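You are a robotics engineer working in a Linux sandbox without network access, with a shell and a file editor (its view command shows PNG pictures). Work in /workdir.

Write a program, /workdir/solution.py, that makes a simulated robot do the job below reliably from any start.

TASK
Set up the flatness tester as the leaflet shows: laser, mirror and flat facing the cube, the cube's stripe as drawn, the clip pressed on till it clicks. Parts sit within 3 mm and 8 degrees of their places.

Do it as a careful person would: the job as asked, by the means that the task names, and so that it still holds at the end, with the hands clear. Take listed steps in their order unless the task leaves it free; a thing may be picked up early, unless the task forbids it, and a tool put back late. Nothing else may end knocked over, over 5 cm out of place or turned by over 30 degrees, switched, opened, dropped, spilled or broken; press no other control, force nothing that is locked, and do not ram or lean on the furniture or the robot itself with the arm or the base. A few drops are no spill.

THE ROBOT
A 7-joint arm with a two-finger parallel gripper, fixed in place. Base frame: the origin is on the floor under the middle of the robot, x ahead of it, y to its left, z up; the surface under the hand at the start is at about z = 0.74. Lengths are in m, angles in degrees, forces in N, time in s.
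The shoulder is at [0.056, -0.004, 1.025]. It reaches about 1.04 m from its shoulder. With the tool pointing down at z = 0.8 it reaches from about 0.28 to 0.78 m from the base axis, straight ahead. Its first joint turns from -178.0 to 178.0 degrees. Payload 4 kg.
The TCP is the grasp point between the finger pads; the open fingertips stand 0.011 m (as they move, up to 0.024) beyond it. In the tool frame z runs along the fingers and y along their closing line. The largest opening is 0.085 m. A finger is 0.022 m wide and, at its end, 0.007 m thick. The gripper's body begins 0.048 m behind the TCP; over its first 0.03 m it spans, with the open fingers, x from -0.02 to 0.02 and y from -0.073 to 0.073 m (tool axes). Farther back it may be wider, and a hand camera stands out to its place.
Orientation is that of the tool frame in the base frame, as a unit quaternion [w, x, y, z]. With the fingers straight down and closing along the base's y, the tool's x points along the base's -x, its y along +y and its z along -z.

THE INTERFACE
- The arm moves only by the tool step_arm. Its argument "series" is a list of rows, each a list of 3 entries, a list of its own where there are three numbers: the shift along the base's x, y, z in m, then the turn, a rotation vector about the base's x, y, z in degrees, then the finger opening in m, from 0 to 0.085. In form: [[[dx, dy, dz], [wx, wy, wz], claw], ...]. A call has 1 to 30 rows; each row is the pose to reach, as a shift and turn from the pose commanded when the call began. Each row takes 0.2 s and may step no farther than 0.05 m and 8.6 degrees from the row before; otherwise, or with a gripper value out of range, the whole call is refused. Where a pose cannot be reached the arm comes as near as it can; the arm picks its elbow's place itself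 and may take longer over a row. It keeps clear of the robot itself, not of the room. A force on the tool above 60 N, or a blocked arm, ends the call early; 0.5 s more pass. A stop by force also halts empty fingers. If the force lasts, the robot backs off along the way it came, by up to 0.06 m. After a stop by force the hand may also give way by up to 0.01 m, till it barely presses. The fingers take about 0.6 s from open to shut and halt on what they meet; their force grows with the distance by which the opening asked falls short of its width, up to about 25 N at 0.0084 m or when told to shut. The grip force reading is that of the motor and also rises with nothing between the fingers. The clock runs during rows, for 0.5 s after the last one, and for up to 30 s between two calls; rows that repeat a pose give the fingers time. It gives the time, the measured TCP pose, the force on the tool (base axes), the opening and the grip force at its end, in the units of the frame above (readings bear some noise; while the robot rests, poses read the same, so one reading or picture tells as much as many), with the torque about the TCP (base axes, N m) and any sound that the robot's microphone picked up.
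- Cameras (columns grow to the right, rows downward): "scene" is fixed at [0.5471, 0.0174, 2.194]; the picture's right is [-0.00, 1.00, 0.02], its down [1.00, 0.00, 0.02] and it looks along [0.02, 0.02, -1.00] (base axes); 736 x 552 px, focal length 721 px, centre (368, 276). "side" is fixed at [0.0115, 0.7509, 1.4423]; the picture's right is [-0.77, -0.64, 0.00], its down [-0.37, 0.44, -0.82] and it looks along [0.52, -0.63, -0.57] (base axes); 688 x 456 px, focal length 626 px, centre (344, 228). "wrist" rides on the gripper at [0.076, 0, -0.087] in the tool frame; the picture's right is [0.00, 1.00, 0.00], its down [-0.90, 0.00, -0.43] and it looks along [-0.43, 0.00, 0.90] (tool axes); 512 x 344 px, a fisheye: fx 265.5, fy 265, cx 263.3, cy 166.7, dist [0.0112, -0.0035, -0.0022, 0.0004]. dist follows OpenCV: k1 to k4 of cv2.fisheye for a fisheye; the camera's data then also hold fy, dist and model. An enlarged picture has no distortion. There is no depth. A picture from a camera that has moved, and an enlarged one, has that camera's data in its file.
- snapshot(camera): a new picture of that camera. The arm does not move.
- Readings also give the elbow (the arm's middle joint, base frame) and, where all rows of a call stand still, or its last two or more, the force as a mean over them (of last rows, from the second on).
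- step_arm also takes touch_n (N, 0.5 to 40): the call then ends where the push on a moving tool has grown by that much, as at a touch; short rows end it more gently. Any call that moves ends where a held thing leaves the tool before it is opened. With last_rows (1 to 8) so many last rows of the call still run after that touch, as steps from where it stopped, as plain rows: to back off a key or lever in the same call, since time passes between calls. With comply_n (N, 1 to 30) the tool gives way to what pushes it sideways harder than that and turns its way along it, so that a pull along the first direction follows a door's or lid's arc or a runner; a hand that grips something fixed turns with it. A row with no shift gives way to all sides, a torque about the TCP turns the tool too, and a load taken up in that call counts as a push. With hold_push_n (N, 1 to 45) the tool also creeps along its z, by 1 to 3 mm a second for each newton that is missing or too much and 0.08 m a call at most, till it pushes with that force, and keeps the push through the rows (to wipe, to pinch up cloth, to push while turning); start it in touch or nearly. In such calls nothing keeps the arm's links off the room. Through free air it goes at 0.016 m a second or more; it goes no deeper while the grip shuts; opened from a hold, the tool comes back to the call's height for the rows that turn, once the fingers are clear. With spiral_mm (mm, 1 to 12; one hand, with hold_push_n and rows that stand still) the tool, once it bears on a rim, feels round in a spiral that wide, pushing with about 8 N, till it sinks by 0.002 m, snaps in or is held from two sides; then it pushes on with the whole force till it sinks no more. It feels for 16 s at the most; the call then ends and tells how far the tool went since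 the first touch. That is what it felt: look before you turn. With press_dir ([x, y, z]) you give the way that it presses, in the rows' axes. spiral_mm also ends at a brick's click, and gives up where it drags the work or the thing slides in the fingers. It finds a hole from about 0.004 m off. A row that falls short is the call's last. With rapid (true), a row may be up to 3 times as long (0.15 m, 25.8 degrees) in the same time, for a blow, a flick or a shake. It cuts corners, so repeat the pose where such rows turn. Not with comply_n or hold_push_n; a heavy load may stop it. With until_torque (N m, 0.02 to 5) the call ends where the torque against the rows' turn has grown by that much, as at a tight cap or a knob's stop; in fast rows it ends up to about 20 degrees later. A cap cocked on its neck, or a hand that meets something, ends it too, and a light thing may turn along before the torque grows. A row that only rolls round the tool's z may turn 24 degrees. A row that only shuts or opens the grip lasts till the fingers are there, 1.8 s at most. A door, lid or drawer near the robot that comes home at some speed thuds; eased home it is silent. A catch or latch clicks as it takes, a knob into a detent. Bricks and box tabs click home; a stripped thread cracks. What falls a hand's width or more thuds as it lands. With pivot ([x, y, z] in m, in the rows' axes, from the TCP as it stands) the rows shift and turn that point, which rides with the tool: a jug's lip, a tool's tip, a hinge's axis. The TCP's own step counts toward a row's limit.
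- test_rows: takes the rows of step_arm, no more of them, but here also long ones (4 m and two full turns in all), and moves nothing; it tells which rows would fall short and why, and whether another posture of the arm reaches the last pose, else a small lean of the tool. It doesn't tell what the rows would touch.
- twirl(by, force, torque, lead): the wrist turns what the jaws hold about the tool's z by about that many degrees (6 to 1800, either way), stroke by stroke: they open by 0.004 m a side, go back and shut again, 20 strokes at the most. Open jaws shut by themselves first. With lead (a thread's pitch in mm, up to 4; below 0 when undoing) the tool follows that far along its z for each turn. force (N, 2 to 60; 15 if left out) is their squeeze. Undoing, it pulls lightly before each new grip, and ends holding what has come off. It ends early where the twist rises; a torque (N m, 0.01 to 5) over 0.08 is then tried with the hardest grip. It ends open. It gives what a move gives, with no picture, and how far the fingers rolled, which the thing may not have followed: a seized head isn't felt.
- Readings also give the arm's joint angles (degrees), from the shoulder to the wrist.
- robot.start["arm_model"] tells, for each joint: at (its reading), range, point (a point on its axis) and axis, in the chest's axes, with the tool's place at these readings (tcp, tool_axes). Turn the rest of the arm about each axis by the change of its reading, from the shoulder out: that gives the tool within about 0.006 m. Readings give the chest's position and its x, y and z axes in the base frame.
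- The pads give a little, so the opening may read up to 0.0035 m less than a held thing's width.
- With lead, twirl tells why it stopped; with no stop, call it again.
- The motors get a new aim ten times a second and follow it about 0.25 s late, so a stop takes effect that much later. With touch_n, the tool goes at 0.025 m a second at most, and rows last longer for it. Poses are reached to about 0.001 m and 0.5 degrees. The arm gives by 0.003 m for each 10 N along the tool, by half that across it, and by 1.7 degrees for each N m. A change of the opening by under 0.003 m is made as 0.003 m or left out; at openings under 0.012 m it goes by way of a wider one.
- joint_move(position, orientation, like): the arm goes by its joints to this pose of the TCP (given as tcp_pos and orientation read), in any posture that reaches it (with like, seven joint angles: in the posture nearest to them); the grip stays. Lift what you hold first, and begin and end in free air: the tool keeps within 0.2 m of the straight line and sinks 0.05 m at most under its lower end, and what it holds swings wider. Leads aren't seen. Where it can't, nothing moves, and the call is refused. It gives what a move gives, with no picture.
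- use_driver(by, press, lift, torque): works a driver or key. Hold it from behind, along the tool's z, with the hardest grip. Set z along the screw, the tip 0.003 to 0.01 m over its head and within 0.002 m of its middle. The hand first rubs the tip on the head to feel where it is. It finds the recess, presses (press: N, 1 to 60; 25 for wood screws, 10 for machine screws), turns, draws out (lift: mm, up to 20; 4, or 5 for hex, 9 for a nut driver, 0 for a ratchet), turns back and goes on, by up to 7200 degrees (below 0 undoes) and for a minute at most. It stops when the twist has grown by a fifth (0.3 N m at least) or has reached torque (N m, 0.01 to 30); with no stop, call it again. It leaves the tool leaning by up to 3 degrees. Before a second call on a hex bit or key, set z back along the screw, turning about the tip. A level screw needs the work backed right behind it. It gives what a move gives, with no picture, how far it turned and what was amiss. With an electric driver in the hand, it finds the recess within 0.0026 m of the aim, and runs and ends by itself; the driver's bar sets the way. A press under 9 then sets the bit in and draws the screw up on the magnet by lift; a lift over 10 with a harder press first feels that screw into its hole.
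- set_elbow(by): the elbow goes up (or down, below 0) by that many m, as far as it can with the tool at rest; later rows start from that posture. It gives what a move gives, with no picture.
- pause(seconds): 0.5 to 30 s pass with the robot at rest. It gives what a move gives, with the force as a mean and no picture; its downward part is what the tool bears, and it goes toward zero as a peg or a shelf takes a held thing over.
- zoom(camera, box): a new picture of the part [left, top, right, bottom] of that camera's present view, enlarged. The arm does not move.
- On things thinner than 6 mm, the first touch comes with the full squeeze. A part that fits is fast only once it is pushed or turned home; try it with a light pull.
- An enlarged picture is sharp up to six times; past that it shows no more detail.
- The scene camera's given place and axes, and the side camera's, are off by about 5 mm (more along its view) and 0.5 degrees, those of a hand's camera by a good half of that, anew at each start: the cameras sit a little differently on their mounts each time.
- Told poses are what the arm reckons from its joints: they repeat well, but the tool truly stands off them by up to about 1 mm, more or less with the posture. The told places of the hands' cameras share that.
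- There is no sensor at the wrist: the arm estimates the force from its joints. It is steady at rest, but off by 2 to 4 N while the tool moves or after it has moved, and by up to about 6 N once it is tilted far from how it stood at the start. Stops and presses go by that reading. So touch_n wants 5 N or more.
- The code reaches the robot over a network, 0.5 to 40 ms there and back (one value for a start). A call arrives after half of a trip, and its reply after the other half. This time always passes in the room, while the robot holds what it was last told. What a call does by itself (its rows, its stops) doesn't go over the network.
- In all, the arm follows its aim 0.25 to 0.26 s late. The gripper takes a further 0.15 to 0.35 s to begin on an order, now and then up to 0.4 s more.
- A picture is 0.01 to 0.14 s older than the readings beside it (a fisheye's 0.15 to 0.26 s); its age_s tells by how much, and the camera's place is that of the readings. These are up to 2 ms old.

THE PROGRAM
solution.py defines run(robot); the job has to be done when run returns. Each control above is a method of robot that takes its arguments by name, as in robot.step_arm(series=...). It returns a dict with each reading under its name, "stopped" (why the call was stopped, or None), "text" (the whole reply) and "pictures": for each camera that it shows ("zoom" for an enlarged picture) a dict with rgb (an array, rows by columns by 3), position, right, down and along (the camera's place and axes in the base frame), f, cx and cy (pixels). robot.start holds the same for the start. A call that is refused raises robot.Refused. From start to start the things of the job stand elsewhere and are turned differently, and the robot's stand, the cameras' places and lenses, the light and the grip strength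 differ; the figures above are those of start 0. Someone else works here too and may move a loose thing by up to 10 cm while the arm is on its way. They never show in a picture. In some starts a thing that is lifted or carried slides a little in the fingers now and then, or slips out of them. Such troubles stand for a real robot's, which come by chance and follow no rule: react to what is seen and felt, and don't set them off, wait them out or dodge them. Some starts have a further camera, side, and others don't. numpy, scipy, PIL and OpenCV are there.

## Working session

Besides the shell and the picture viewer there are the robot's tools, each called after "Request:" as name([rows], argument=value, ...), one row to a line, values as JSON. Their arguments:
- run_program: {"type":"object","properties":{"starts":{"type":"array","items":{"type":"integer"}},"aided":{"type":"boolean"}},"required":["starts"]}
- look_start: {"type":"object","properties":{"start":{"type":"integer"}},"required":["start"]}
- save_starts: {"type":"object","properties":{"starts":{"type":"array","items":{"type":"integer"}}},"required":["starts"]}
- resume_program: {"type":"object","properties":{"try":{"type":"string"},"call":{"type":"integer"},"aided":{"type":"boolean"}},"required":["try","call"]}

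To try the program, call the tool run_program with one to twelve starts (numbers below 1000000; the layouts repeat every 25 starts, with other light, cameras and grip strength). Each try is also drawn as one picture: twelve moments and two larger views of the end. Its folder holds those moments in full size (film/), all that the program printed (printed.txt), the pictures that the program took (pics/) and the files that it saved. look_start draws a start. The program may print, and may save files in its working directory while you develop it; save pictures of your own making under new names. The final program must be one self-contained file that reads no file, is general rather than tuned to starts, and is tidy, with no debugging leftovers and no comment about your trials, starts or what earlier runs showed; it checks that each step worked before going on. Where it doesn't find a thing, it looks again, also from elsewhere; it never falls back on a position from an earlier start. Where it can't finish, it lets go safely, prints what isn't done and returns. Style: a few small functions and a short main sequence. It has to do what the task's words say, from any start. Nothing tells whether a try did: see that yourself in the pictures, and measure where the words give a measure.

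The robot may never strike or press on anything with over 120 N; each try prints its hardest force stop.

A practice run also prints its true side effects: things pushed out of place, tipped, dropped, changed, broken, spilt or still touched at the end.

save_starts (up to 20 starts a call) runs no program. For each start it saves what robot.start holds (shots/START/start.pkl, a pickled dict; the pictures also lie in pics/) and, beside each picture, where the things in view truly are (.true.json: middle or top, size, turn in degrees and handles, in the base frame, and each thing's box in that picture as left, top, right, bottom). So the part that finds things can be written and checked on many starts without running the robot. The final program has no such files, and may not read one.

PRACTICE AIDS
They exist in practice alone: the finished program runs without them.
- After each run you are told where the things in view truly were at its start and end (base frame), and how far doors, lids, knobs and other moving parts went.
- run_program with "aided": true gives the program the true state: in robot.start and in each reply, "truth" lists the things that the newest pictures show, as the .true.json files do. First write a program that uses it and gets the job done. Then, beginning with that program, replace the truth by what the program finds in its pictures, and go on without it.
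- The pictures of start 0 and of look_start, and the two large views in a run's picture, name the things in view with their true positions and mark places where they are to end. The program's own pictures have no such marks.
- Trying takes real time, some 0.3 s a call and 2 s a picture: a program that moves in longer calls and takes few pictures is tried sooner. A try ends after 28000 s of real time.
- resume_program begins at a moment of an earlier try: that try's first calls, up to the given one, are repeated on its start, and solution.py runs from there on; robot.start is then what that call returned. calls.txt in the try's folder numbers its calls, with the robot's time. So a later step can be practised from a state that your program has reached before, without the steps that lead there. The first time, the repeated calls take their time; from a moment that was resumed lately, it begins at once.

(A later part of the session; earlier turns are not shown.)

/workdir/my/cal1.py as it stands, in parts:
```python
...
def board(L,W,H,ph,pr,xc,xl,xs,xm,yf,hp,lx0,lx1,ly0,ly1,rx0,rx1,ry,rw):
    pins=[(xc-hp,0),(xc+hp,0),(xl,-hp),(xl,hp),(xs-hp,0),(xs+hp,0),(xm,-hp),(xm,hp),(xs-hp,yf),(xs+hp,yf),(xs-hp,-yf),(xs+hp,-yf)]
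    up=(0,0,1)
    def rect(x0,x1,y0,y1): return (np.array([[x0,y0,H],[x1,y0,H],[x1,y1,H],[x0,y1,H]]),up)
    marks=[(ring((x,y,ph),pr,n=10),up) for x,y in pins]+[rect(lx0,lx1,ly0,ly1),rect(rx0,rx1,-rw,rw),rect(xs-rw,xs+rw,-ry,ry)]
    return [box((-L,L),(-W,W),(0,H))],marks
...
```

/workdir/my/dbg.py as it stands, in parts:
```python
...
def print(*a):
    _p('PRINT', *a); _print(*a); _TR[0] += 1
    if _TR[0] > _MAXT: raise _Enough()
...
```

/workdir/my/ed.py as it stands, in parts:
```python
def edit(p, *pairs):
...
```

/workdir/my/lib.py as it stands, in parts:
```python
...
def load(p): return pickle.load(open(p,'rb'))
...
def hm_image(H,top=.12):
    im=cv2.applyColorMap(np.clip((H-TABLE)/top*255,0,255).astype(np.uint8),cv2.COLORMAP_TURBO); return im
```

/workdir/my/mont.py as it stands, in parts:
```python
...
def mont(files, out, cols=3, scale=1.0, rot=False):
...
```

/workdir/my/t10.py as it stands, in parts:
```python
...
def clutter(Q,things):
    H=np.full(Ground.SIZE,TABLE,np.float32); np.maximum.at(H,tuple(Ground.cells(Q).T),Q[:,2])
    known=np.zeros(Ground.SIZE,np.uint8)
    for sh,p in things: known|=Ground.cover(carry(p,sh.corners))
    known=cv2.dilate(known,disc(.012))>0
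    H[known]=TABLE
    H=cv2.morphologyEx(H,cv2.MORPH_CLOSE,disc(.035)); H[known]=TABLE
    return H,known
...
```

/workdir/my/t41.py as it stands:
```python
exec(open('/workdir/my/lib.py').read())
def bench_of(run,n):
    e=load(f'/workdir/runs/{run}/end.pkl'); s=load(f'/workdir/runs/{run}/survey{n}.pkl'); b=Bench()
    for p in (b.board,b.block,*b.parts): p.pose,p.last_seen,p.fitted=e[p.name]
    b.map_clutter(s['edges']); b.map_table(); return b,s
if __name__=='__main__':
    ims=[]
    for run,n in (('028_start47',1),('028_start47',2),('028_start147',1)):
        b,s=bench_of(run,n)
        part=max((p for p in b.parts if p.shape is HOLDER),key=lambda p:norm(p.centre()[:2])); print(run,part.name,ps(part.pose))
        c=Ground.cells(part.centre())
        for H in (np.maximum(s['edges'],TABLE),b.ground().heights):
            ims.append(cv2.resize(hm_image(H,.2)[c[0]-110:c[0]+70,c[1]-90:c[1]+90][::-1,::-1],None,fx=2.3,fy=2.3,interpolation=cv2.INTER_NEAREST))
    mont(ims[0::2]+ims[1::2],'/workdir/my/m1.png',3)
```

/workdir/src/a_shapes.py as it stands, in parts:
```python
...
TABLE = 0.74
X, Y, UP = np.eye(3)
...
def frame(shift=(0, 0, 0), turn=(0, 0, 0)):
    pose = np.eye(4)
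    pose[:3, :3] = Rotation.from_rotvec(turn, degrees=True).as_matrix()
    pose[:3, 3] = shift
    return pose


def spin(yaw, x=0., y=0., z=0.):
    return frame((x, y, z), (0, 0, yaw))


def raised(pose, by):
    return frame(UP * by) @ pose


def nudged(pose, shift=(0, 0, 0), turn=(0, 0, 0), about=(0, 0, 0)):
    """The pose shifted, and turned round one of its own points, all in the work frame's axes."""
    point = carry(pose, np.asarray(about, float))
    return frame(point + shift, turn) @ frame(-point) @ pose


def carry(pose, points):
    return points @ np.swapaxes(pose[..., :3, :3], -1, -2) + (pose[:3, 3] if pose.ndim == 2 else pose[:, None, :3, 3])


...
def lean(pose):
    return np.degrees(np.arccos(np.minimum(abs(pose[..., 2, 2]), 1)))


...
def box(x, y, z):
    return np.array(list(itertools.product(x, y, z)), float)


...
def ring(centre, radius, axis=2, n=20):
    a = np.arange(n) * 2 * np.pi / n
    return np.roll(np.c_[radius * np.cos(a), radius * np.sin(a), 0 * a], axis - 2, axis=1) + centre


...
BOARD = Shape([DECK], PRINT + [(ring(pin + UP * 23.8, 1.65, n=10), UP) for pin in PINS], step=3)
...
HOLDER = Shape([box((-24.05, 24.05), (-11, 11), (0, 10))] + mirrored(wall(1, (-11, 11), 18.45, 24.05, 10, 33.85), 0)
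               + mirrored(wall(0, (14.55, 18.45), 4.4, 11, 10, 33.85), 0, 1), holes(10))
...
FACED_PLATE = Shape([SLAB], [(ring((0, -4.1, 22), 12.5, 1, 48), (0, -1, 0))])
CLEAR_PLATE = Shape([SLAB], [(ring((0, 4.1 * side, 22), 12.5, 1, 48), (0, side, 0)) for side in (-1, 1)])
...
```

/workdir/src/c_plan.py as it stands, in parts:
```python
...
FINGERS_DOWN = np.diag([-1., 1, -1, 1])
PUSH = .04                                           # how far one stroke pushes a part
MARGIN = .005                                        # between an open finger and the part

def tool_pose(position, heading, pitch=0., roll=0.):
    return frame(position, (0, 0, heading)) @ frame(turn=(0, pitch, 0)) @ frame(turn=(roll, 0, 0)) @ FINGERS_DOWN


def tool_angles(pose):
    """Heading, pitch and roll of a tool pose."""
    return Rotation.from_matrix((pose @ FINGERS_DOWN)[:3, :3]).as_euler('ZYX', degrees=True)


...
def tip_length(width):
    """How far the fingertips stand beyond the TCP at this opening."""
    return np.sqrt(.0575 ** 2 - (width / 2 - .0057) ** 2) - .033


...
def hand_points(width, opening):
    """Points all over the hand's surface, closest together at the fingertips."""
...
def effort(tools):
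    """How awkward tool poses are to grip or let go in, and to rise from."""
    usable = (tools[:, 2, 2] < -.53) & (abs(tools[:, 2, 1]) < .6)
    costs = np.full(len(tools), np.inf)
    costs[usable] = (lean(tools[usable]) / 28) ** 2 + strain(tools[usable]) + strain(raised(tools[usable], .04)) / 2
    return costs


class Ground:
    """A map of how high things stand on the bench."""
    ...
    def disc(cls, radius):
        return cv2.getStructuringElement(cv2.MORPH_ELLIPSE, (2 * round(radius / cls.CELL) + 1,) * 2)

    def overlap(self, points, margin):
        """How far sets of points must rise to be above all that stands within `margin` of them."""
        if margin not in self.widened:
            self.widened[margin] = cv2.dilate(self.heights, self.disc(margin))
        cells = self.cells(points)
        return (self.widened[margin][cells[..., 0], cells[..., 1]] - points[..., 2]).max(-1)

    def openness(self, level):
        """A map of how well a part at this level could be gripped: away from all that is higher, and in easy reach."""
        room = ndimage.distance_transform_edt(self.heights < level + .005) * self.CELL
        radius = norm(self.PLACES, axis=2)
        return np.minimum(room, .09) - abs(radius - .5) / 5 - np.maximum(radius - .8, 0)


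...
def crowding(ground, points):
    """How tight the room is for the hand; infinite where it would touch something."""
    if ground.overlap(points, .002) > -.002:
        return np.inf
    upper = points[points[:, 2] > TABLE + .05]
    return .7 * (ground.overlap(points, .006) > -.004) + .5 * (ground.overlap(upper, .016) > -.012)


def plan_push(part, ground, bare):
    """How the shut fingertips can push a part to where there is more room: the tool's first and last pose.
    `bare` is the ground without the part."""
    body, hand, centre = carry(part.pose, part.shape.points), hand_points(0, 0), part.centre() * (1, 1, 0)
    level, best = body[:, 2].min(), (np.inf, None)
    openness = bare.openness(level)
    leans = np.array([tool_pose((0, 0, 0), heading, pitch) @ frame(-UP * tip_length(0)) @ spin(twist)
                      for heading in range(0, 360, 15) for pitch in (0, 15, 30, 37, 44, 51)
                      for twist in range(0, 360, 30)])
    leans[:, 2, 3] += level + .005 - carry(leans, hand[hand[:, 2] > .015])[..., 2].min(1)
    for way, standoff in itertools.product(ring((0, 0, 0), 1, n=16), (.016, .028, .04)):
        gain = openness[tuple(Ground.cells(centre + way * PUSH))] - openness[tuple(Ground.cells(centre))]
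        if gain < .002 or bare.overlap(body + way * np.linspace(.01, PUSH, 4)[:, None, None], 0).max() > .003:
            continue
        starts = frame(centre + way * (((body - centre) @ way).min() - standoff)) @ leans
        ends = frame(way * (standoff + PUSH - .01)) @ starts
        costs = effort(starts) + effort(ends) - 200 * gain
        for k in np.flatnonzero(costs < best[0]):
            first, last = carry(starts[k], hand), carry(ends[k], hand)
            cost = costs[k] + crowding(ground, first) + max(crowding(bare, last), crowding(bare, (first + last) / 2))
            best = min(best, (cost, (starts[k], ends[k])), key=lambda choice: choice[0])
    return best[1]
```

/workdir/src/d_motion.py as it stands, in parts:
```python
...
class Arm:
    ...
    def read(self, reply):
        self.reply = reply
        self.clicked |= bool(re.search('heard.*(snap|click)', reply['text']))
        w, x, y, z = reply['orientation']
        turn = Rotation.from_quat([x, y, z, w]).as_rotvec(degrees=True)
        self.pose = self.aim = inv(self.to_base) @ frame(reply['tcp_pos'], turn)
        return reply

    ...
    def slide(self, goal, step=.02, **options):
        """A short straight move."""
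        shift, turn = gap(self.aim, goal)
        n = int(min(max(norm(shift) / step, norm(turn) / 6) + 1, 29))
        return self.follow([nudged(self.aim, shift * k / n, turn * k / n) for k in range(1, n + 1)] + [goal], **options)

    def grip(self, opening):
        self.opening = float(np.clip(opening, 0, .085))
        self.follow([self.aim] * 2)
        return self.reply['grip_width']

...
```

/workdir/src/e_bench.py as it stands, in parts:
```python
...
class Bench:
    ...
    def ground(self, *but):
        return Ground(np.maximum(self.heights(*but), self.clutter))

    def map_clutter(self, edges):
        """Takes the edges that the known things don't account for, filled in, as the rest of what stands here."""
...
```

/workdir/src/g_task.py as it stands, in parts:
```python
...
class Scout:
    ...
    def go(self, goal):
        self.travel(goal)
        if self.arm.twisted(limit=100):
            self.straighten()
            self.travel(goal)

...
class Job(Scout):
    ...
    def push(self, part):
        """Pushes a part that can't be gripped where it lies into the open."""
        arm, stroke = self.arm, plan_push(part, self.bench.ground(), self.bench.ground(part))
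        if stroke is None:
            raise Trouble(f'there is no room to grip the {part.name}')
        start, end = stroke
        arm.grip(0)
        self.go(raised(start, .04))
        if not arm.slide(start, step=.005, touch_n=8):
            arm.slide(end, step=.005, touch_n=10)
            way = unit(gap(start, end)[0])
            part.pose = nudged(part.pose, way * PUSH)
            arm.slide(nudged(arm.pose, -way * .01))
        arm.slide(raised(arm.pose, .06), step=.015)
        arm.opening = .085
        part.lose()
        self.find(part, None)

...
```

View /workdir/my/m1.png

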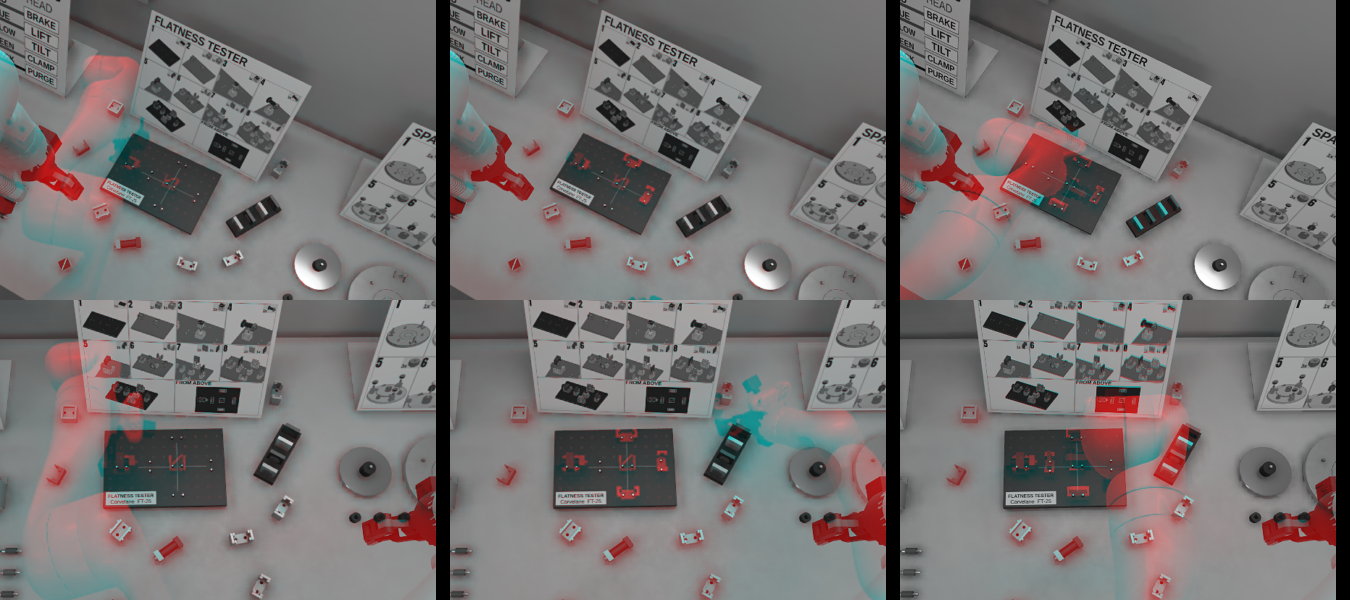

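```bash
cd /workdir; cat > /tmp/t5.py <<'E'
exec(open('/workdir/my/ed.py').read())
edit('src/c_plan.py',
(("""    def overlap(self, points, margin):""", """    def openness(self, level):"""),
'''    def depth(self, points, margin):
        """How far each point must rise to be above all that stands within `margin` of it."""
        if margin not in self.widened:
            self.widened[margin] = cv2.dilate(self.heights, self.disc(margin))
        cells = self.cells(points)
        return self.widened[margin][cells[..., 0], cells[..., 1]] - points[..., 2]

    def overlap(self, points, margin):
        return self.depth(points, margin).max(-1)

'''),
(("""def plan_push(part, ground, bare):""", None),
'''def push_ways(part, bare):
    """The directions in which a part can slide to where there is more room, each with the room that it gains."""
    body, centre = carry(part.pose, part.shape.points), part.centre()
    openness = bare.openness(body[:, 2].min())
    for way in ring((0, 0, 0), 1, n=16):
        gain = openness[tuple(Ground.cells(centre + way * PUSH))] - openness[tuple(Ground.cells(centre))]
        if gain > .002 and bare.overlap(body + way * np.linspace(.01, PUSH, 4)[:, None, None], 0).max() < .003:
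            yield way, gain


def push_leans(centre):
    """Tool poses with the shut fingertips at the origin, for pushing a thing at this point; the easiest first."""
    leans = np.array([tool_pose((0, 0, 0), heading, pitch) @ frame(-UP * tip_length(0)) @ spin(twist)
                      for pitch in (0, 15, 30, 37, 44, 51) for heading in range(0, 360, 15 if pitch else 360)
                      for twist in range(0, 360, 30)])
    costs = effort(frame(centre) @ leans)
    return [(costs[k], leans[k]) for k in np.argsort(costs)[:np.isfinite(costs).sum()]]


def plan_push(part, ground, bare):
    """How the shut fingertips can push or drag a part to where there is more room: the tool's first pose and
    the direction. They should meet it low and in line with its middle. `bare` is the ground without the part."""
    hand, centre, level = hand_points(0, 0), part.centre(), carry(part.pose, part.shape.corners)[:, 2].min()
    spots = centre + box(*[np.arange(-.048, .05, .004)] * 2, [0])
    ways, best = list(push_ways(part, bare)), (np.inf, None)
    for ease, tool in push_leans(centre):
        if not ways or ease + min(-100 * gain for _, gain in ways) > best[0]:
            break
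        points, fingers = carry(tool, hand), carry(tool, hand[hand[:, 2] > -.02])
        starts = spots + UP * (ground.overlap(points + spots[:, None], .004) + .004)[:, None]
        for way, gain in ways:
            moved = fingers + starts[:, None] + way * RUN_UP
            hits = (ground.depth(moved, 0) > .002) & (bare.depth(moved, 0) < 0)
            met = np.einsum('ij,ijk->ik', hits, moved - centre) / np.maximum(hits.sum(1), 1)[:, None]
            costs = (10 / (hits.sum(1) + 1e-9) + ((met[:, 2] + centre[2] - level) / .014) ** 2
                     + (met @ np.cross(UP, way) / .008) ** 2 - 100 * gain)
            for k in np.argsort(costs)[:min(12, (hits.sum(1) > 2).sum())]:
                path = starts[k] + way * np.linspace(0, PUSH + RUN_UP / 2, 6)[:, None]
                ends = np.array([nudged(tool, path[0]), nudged(tool, path[-1])])
                cost = costs[k] + effort(ends).max()
                if cost < best[0]:
                    cost += 2 * crowding(bare, np.vstack(points + path[:, None]))
                    best = min(best, (cost, (ends[0], way)), key=lambda choice: choice[0])
    return best[1]

'''),
("""PUSH = .04                                           # how far one stroke pushes a part
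""", """PUSH, RUN_UP = .04, .014                             # how far a stroke pushes a part, and goes at most to meet it
"""),
)
edit('src/g_task.py',
(("""        start, end = stroke
""", """        arm.slide(raised(arm.pose, .06), step=.015)
"""),
"""        start, way = stroke
        arm.grip(0)
        self.go(raised(start, .04))
        if not arm.slide(start, step=.005, touch_n=8):
            arm.slide(nudged(start, way * (PUSH + RUN_UP / 2)), step=.005, touch_n=10)
            part.pose = nudged(part.pose, way * PUSH)
            arm.slide(nudged(arm.pose, -way * RUN_UP / 2))
"""),
)
E
python3 /tmp/t5.py; cat > my/t43.py <<'E'
__name__='x'
exec(open('/workdir/my/t41.py').read())
ims=[]
def show(b,part,res,tag):
    c=Ground.cells(part.centre()); k=4
    im=cv2.resize(hm_image(b.ground().heights,.15)[c[0]-55:c[0]+45,c[1]-50:c[1]+50],None,fx=k,fy=k,interpolation=cv2.INTER_NEAREST)
    def px(p): return tuple(np.rint((((p[:2]-Ground.ORIGIN)/Ground.CELL-c+(55.5,50.5))*k)[::-1]).astype(int))
    if res:
        start,way=res; hand=hand_points(0,0); pts=carry(start,hand)
        for p in pts[pts[:,2]<TABLE+.05]: cv2.circle(im,px(p),1,(255,255,255) if p[2]<pts[:,2].min()+.008 else (140,140,140),-1)
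        tip=carry(start,UP*tip_length(0)); cv2.arrowedLine(im,px(tip),px(tip+way*.047),(0,0,255),2)
        print(tag,'tool',tool_angles(start).round(),'lean %.0f'%lean(start),'lowest %.1f'%((pts[:,2].min()-TABLE)*1000),'way',way,'crowd',crowding(b.ground(part),pts),'effort',effort(start[None]))
    else: print(tag,None)
    ims.append(im[::-1,::-1].copy())
for run,n in (('028_start47',1),('028_start47',2),('028_start147',1),('028_start147',2),('028_start39',1)):
    b,s=bench_of(run,n)
    if run.endswith('39'):
        F=load(f'/workdir/runs/{run}/fits.pkl'); part=[p for p in b.parts if p.name=='lens holder'][0]
        part.pose=max((f['pose'] for f in F if f['name']=='HOLDER' and f['caller']=='locate' and f['n']<60),key=lambda p:norm(p[:2,3]))
        first={}
        for f in F:
            if f['caller']=='locate' and f['n']<60 and f['score']>.6: first[tuple(np.round(f['pose'][:2,3]/.02))]=f
        keep=b.clutter.copy(); b.clutter[:]=TABLE; saved=b.things
        b.things=lambda *but:[(globals()[f['name']],f['pose']) for f in first.values()]+[(BOARD,b.board.pose)]
        b.map_clutter(s['edges']); b.things=saved
        for p in b.parts:
            if p.shape in (FACED_PLATE,CLEAR_PLATE): p.pose=None
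    else: part=max((p for p in b.parts if p.shape is HOLDER),key=lambda p:norm(p.centre()[:2]))
    t=time.time(); res=plan_push(part,b.ground(),b.ground(part)); show(b,part,res,f'{run} {n} {time.time()-t:.0f}s')
mont(ims,'/workdir/my/m1.png',3)
E
python3 my/t43.py
```

```text
028_start47 1 16s tool [165.  37.   0.] lean 37 lowest 27.9 way [-1.  0.  0.] crowd 0.5 effort [2.03]
028_start47 2 16s tool [165.  37.   0.] lean 37 lowest 27.9 way [-1.  0.  0.] crowd 0.5 effort [2.03]
028_start147 1 14s tool [-165.   37.    0.] lean 37 lowest 30.8 way [-0.92 -0.38  0.  ] crowd 0.5 effort [2.67]
028_start147 2 13s tool [-165.   37.    0.] lean 37 lowest 30.8 way [-0.92 -0.38  0.  ] crowd 0.5 effort [2.67]
028_start39 1 66s tool [105.   0. -30.] lean 30 lowest 4.0 way [-0.92  0.38  0.  ] crowd 0.0 effort [1.15]
```

View /workdir/my/m1.png

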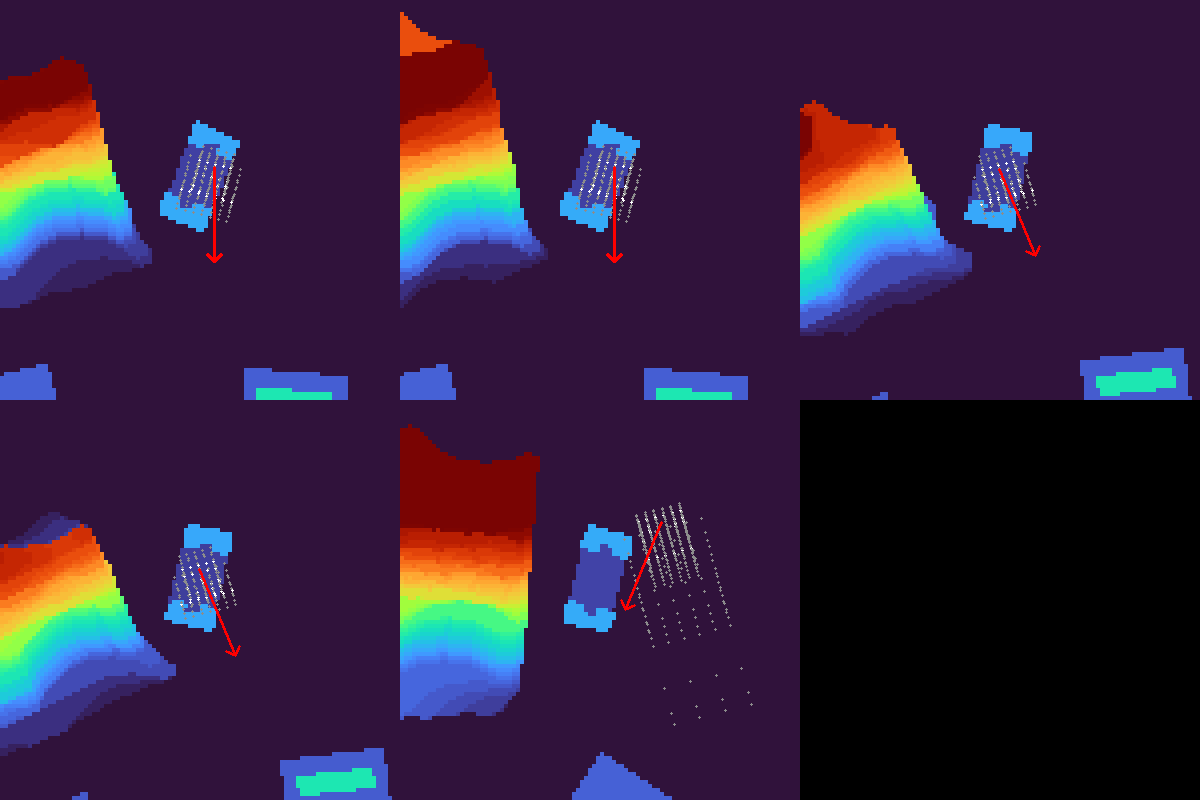

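```bash
cd /workdir; ls; wc -l src/*.py; cat my/build.sh; cat my/t43.py
```

```text
__pycache__
my
pics
runs
shots
solution.py
src
src_v1
src_v2
src_v3
start0
  273 src/a_shapes.py
  200 src/b_vision.py
  236 src/c_plan.py
  126 src/d_motion.py
  116 src/e_bench.py
  153 src/f_survey.py
  518 src/g_task.py
 1622 total
#!/bin/bash
cd /workdir; cat src/*.py "$@" > solution.py; python3 -m py_compile solution.py && wc -l solution.py
__name__='x'
exec(open('/workdir/my/t41.py').read())
ims=[]
def show(b,part,res,tag):
    c=Ground.cells(part.centre()); k=4
    im=cv2.resize(hm_image(b.ground().heights,.15)[c[0]-55:c[0]+45,c[1]-50:c[1]+50],None,fx=k,fy=k,interpolation=cv2.INTER_NEAREST)
    def px(p): return tuple(np.rint((((p[:2]-Ground.ORIGIN)/Ground.CELL-c+(55.5,50.5))*k)[::-1]).astype(int))
    if res:
        start,way=res; hand=hand_points(0,0); pts=carry(start,hand)
        for p in pts[pts[:,2]<TABLE+.05]: cv2.circle(im,px(p),1,(255,255,255) if p[2]<pts[:,2].min()+.008 else (140,140,140),-1)
        tip=carry(start,UP*tip_length(0)); cv2.arrowedLine(im,px(tip),px(tip+way*.047),(0,0,255),2)
        print(tag,'tool',tool_angles(start).round(),'lean %.0f'%lean(start),'lowest %.1f'%((pts[:,2].min()-TABLE)*1000),'way',way,'crowd',crowding(b.ground(part),pts),'effort',effort(start[None]))
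    else: print(tag,None)
    ims.append(im[::-1,::-1].copy())
for run,n in (('028_start47',1),('028_start47',2),('028_start147',1),('028_start147',2),('028_start39',1)):
    b,s=bench_of(run,n)
    if run.endswith('39'):
        F=load(f'/workdir/runs/{run}/fits.pkl'); part=[p for p in b.parts if p.name=='lens holder'][0]
        part.pose=max((f['pose'] for f in F if f['name']=='HOLDER' and f['caller']=='locate' and f['n']<60),key=lambda p:norm(p[:2,3]))
        first={}
        for f in F:
            if f['caller']=='locate' and f['n']<60 and f['score']>.6: first[tuple(np.round(f['pose'][:2,3]/.02))]=f
        keep=b.clutter.copy(); b.clutter[:]=TABLE; saved=b.things
        b.things=lambda *but:[(globals()[f['name']],f['pose']) for f in first.values()]+[(BOARD,b.board.pose)]
        b.map_clutter(s['edges']); b.things=saved
        for p in b.parts:
            if p.shape in (FACED_PLATE,CLEAR_PLATE): p.pose=None
    else: part=max((p for p in b.parts if p.shape is HOLDER),key=lambda p:norm(p.centre()[:2]))
    t=time.time(); res=plan_push(part,b.ground(),b.ground(part)); show(b,part,res,f'{run} {n} {time.time()-t:.0f}s')
mont(ims,'/workdir/my/m1.png',3)
```

```bash
cd /workdir; cat src/c_plan.py
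```

```text
# ---------------------------------------------------------------- the hand and the room it needs

SHOULDER = np.array([.06, 0, 1.025])
UPPER_ARM, FOREARM, HAND_LENGTH = .4208, .3143, .3096
CAMERA = np.array([.076, 0, -.087])
HAND_BODY = [box((-40, 40), (-44, 44), (-190, -76)), box((-45, 45), (-45, 45), (-330, -190)),
             box((60, 92), (-15, 15), (-118, -79)), box((90, 103), (-15, 15), (-118, -88)),
             box((40, 88), (-50, 50), (-170, -118)), box((-61, -37), (-26, 26), (-135, -74))]
FINGERS_DOWN = np.diag([-1., 1, -1, 1])
PUSH, RUN_UP = .04, .014                             # how far a stroke pushes a part, and goes at most to meet it
MARGIN = .005                                        # between an open finger and the part


def tool_pose(position, heading, pitch=0., roll=0.):
    return frame(position, (0, 0, heading)) @ frame(turn=(0, pitch, 0)) @ frame(turn=(roll, 0, 0)) @ FINGERS_DOWN


def tool_angles(pose):
    """Heading, pitch and roll of a tool pose."""
    return Rotation.from_matrix((pose @ FINGERS_DOWN)[:3, :3]).as_euler('ZYX', degrees=True)


def bearing(point):
    return np.degrees(np.arctan2(point[1] - SHOULDER[1], point[0] - SHOULDER[0]))


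def tip_length(width):
    """How far the fingertips stand beyond the TCP at this opening."""
    return np.sqrt(.0575 ** 2 - (width / 2 - .0057) ** 2) - .033


def finger_boxes(width, opening):
    """The room that the fingers take between two openings, and the palm, in the tool frame (mm)."""
    inner, outer, tip = 500 * width, 500 * opening, 1000 * tip_length(width)
    finger = [box((-11, 11), (inner, outer + 8), (tip - 12, tip)),
              box((-11, 11), (inner, outer + 13), (tip - 38, tip - 10)),
              box((-20, 20), (inner, outer + 33), (-78, 1000 * tip_length(opening) - 35))]
    return [b for link in finger for b in mirrored(link, 1)] + [box((-20, 20), (-66, 66), (-95, -48))]


def hand_points(width, opening):
    """Points all over the hand's surface, closest together at the fingertips."""
    points = []
    for corners in finger_boxes(width, opening) + HAND_BODY:
        low, high = corners.min(0), corners.max(0)
        step = 4.5 if high[2] > 0 else 9 if high[2] > -40 else 15
        grid = box(*(np.linspace(a, b, int(np.ceil((b - a) / step)) + 1) for a, b in zip(low, high)))
        points.append(grid[((grid == low) | (grid == high)).any(1)])
    return np.vstack(points) / 1000


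def posture(tools):
    """For tool poses, with the elbow up: the wrist's distance from the shoulder, its bend and its roll."""
    x, z = tools[..., :3, 0], tools[..., :3, 2]
    arm = tools[..., :3, 3] - HAND_LENGTH * z - SHOULDER
    reach, ahead = norm(arm, axis=-1), unit(arm)
    slant = np.arccos(np.clip((reach ** 2 + FOREARM ** 2 - UPPER_ARM ** 2) / (2 * reach * FOREARM), -1, 1))[..., None]
    forearm = np.cos(slant) * ahead - np.sin(slant) * unit(UP - ahead[..., 2:] * ahead)
    bend = np.degrees(np.arccos(np.clip(dot(forearm, z), -1, 1)))
    return reach, bend, np.degrees(np.arctan2(dot(np.cross(x, forearm), z), dot(x, forearm)))


def drawn_in(tool):
    """The tool pose, moved toward the base if the arm can't stretch so far."""
    arm = tool[:3, 3] - HAND_LENGTH * tool[:3, 2] - SHOULDER
    excess = norm(arm[:2]) - np.sqrt(max(.729 ** 2 - arm[2] ** 2, 0))
    return nudged(tool, -unit(arm * (1, 1, 0)) * max(excess, 0))


def in_range(tools):
    reach, bend, roll = posture(tools)
    return np.all((reach < .733) & (bend < 116) & (abs(roll) < 174))


def strain(tools):
    """How awkward tool poses are for the arm; infinite where it can't take them."""
    reach, bend, roll = posture(tools)
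    cost = (np.maximum(reach - .70, 0) / .015 + np.maximum(abs(roll) - 140, 0) / 15
            + np.maximum(35 - bend, 0) / 10 + np.maximum(bend - 105, 0) / 5)
    return np.where((reach < .729) & (reach > .27) & (bend > 15) & (bend < 114) & (abs(roll) < 168), cost, np.inf)


def effort(tools):
    """How awkward tool poses are to grip or let go in, and to rise from."""
    usable = (tools[:, 2, 2] < -.53) & (abs(tools[:, 2, 1]) < .6)
    costs = np.full(len(tools), np.inf)
    costs[usable] = (lean(tools[usable]) / 28) ** 2 + strain(tools[usable]) + strain(raised(tools[usable], .04)) / 2
    return costs


class Ground:
    """A map of how high things stand on the bench."""
    ORIGIN, CELL, SIZE = np.array([.1, -.8]), .002, (550, 800)
    PLACES = ORIGIN + CELL * np.indices(SIZE).transpose(1, 2, 0)

    def __init__(self, heights):
        self.heights, self.widened = heights, {}

    @classmethod
    def cells(cls, points):
        return np.clip(np.rint((points[..., :2] - cls.ORIGIN) / cls.CELL).astype(int), 0, np.array(cls.SIZE) - 1)

    @classmethod
    def disc(cls, radius):
        return cv2.getStructuringElement(cv2.MORPH_ELLIPSE, (2 * round(radius / cls.CELL) + 1,) * 2)

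    def depth(self, points, margin):
        """How far each point must rise to be above all that stands within `margin` of it."""
        if margin not in self.widened:
            self.widened[margin] = cv2.dilate(self.heights, self.disc(margin))
        cells = self.cells(points)
        return self.widened[margin][cells[..., 0], cells[..., 1]] - points[..., 2]

    def overlap(self, points, margin):
        return self.depth(points, margin).max(-1)

    def openness(self, level):
        """A map of how well a part at this level could be gripped: away from all that is higher, and in easy reach."""
        room = ndimage.distance_transform_edt(self.heights < level + .005) * self.CELL
        radius = norm(self.PLACES, axis=2)
        return np.minimum(room, .09) - abs(radius - .5) / 5 - np.maximum(radius - .8, 0)


# ---------------------------------------------------------------- grasps

def grasps_across(part, axis):
    """Tool poses, in the part's frame, that close along one of its axes, and a cost for each."""
    shape, closing = part.shape, np.eye(3)[axis]
    width, sides = (shape.high - shape.low)[axis], []
    for face in (shape.low[axis] + .0003, shape.high[axis] - .0003):
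        grid = box(*([face] if k == axis else np.arange(shape.low[k] + .0007, shape.high[k], .0015) for k in range(3)))
        sides.append(grid[shape.contains(grid)] - shape.middle)
    tips = box(np.arange(-40, 41, 4), [0], np.arange(-16, 20, 2)) / 1000
    poses, costs, across = [], [], np.eye(4)
    across[:3, :3] = np.roll(np.eye(3), axis - 1, 0)
    for angle in range(0, 360, 5):
        tool = frame(shape.middle, closing * angle) @ across
        faces = [side @ tool[:3, :3] for side in sides]
        under = [(abs(f[:, 0] - tips[:, :1]) < .0105) & (f[:, 2] < tips[:, 2:] - .001) & (f[:, 2] > tips[:, 2:] - .037)
                 for f in faces]
        area = 2.25 * np.minimum(under[0].sum(1), under[1].sum(1))
        off_centre = abs(under[0] @ faces[0][:, 0]) / np.maximum(under[0].sum(1), 1)
        behind = tips[:, 2] - carry(inv(tool), shape.corners)[:, 2].min()
        for k in np.flatnonzero((area > 15) & (behind < .045)):
            grasp = tool @ frame(tips[k] - UP * tip_length(width))
            poses += [grasp, grasp @ np.diag([-1., -1, 1, 1])]
            costs += [150 / area[k] + off_centre[k] / .015 + abs(tips[k, 0]) / .03 + part.grip_cost[axis]] * 2
    return poses, costs


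class Grasps:
    """All the ways to grip a part."""

    def __init__(self, part):
        found = [grasps_across(part, axis) for axis in range(3)]
        self.poses, self.costs = np.array(sum((f[0] for f in found), [])), np.array(sum((f[1] for f in found), []))
        self.axes = np.repeat(range(3), [len(f[0]) for f in found])
        self.widths = part.shape.high - part.shape.low
        self.points = [hand_points(width, min(width + 2 * MARGIN, .085)) for width in self.widths]

    def room_cost(self, k, pose, ground):
        return crowding(ground, carry(pose @ self.poses[k], self.points[self.axes[k]]))

    def best(self, poses, ground, tool, beat=np.inf, among=True):
        """The cheapest grasp that suits these poses of the part, coming from this tool pose: its cost and index."""
        turning = .3 * (1 - self.poses[:, :3, 0] @ (inv(poses[0]) @ tool)[:3, 0])
        costs, best = self.costs + turning + sum(effort(pose @ self.poses) for pose in poses), (beat, None)
        costs = np.where(among, costs, np.inf)
        for k in np.argsort(costs):
            cost = costs[k]
            if cost >= best[0]:
                break
            for pose in poses:
                cost += self.room_cost(k, pose, ground) if cost < best[0] else 0
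            best = min(best, (cost, k), key=lambda choice: choice[0])
        return best

    def shun(self, k):
        """Makes a grasp that failed, and those much like it, dearer."""
        self.costs += 1.5 * (dot(self.poses[:, :3, :3], self.poses[k, :3, :3]).sum(1) > 2.9)


def crowding(ground, points):
    """How tight the room is for the hand; infinite where it would touch something."""
    if ground.overlap(points, .002) > -.002:
        return np.inf
    upper = points[points[:, 2] > TABLE + .05]
    return .7 * (ground.overlap(points, .006) > -.004) + .5 * (ground.overlap(upper, .016) > -.012)


def push_ways(part, bare):
    """The directions in which a part can slide to where there is more room, each with the room that it gains."""
    body, centre = carry(part.pose, part.shape.points), part.centre()
    openness = bare.openness(body[:, 2].min())
    for way in ring((0, 0, 0), 1, n=16):
        gain = openness[tuple(Ground.cells(centre + way * PUSH))] - openness[tuple(Ground.cells(centre))]
        if gain > .002 and bare.overlap(body + way * np.linspace(.01, PUSH, 4)[:, None, None], 0).max() < .003:
            yield way, gain


def push_leans(centre):
    """Tool poses with the shut fingertips at the origin, for pushing a thing at this point; the easiest first."""
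    leans = np.array([tool_pose((0, 0, 0), heading, pitch) @ frame(-UP * tip_length(0)) @ spin(twist)
                      for pitch in (0, 15, 30, 37, 44, 51) for heading in range(0, 360, 15 if pitch else 360)
                      for twist in range(0, 360, 30)])
    costs = effort(frame(centre) @ leans)
    return [(costs[k], leans[k]) for k in np.argsort(costs)[:np.isfinite(costs).sum()]]


def plan_push(part, ground, bare):
    """How the shut fingertips can push or drag a part to where there is more room: the tool's first pose and
    the direction. They should meet it low and in line with its middle. `bare` is the ground without the part."""
    hand, centre, level = hand_points(0, 0), part.centre(), carry(part.pose, part.shape.corners)[:, 2].min()
    spots = centre + box(*[np.arange(-.048, .05, .004)] * 2, [0])
    ways, best = list(push_ways(part, bare)), (np.inf, None)
    for ease, tool in push_leans(centre):
        if not ways or ease + min(-100 * gain for _, gain in ways) > best[0]:
            break
        points, fingers = carry(tool, hand), carry(tool, hand[hand[:, 2] > -.02])
        starts = spots + UP * (ground.overlap(points + spots[:, None], .004) + .004)[:, None]
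        for way, gain in ways:
            moved = fingers + starts[:, None] + way * RUN_UP
            hits = (ground.depth(moved, 0) > .002) & (bare.depth(moved, 0) < 0)
            met = np.einsum('ij,ijk->ik', hits, moved - centre) / np.maximum(hits.sum(1), 1)[:, None]
            costs = (10 / (hits.sum(1) + 1e-9) + ((met[:, 2] + centre[2] - level) / .014) ** 2
                     + (met @ np.cross(UP, way) / .008) ** 2 - 100 * gain)
            for k in np.argsort(costs)[:min(12, (hits.sum(1) > 2).sum())]:
                path = starts[k] + way * np.linspace(0, PUSH + RUN_UP / 2, 6)[:, None]
                ends = np.array([nudged(tool, path[0]), nudged(tool, path[-1])])
                cost = costs[k] + effort(ends).max()
                if cost < best[0]:
                    cost += 2 * crowding(bare, np.vstack(points + path[:, None]))
                    best = min(best, (cost, (ends[0], way)), key=lambda choice: choice[0])
    return best[1]
```

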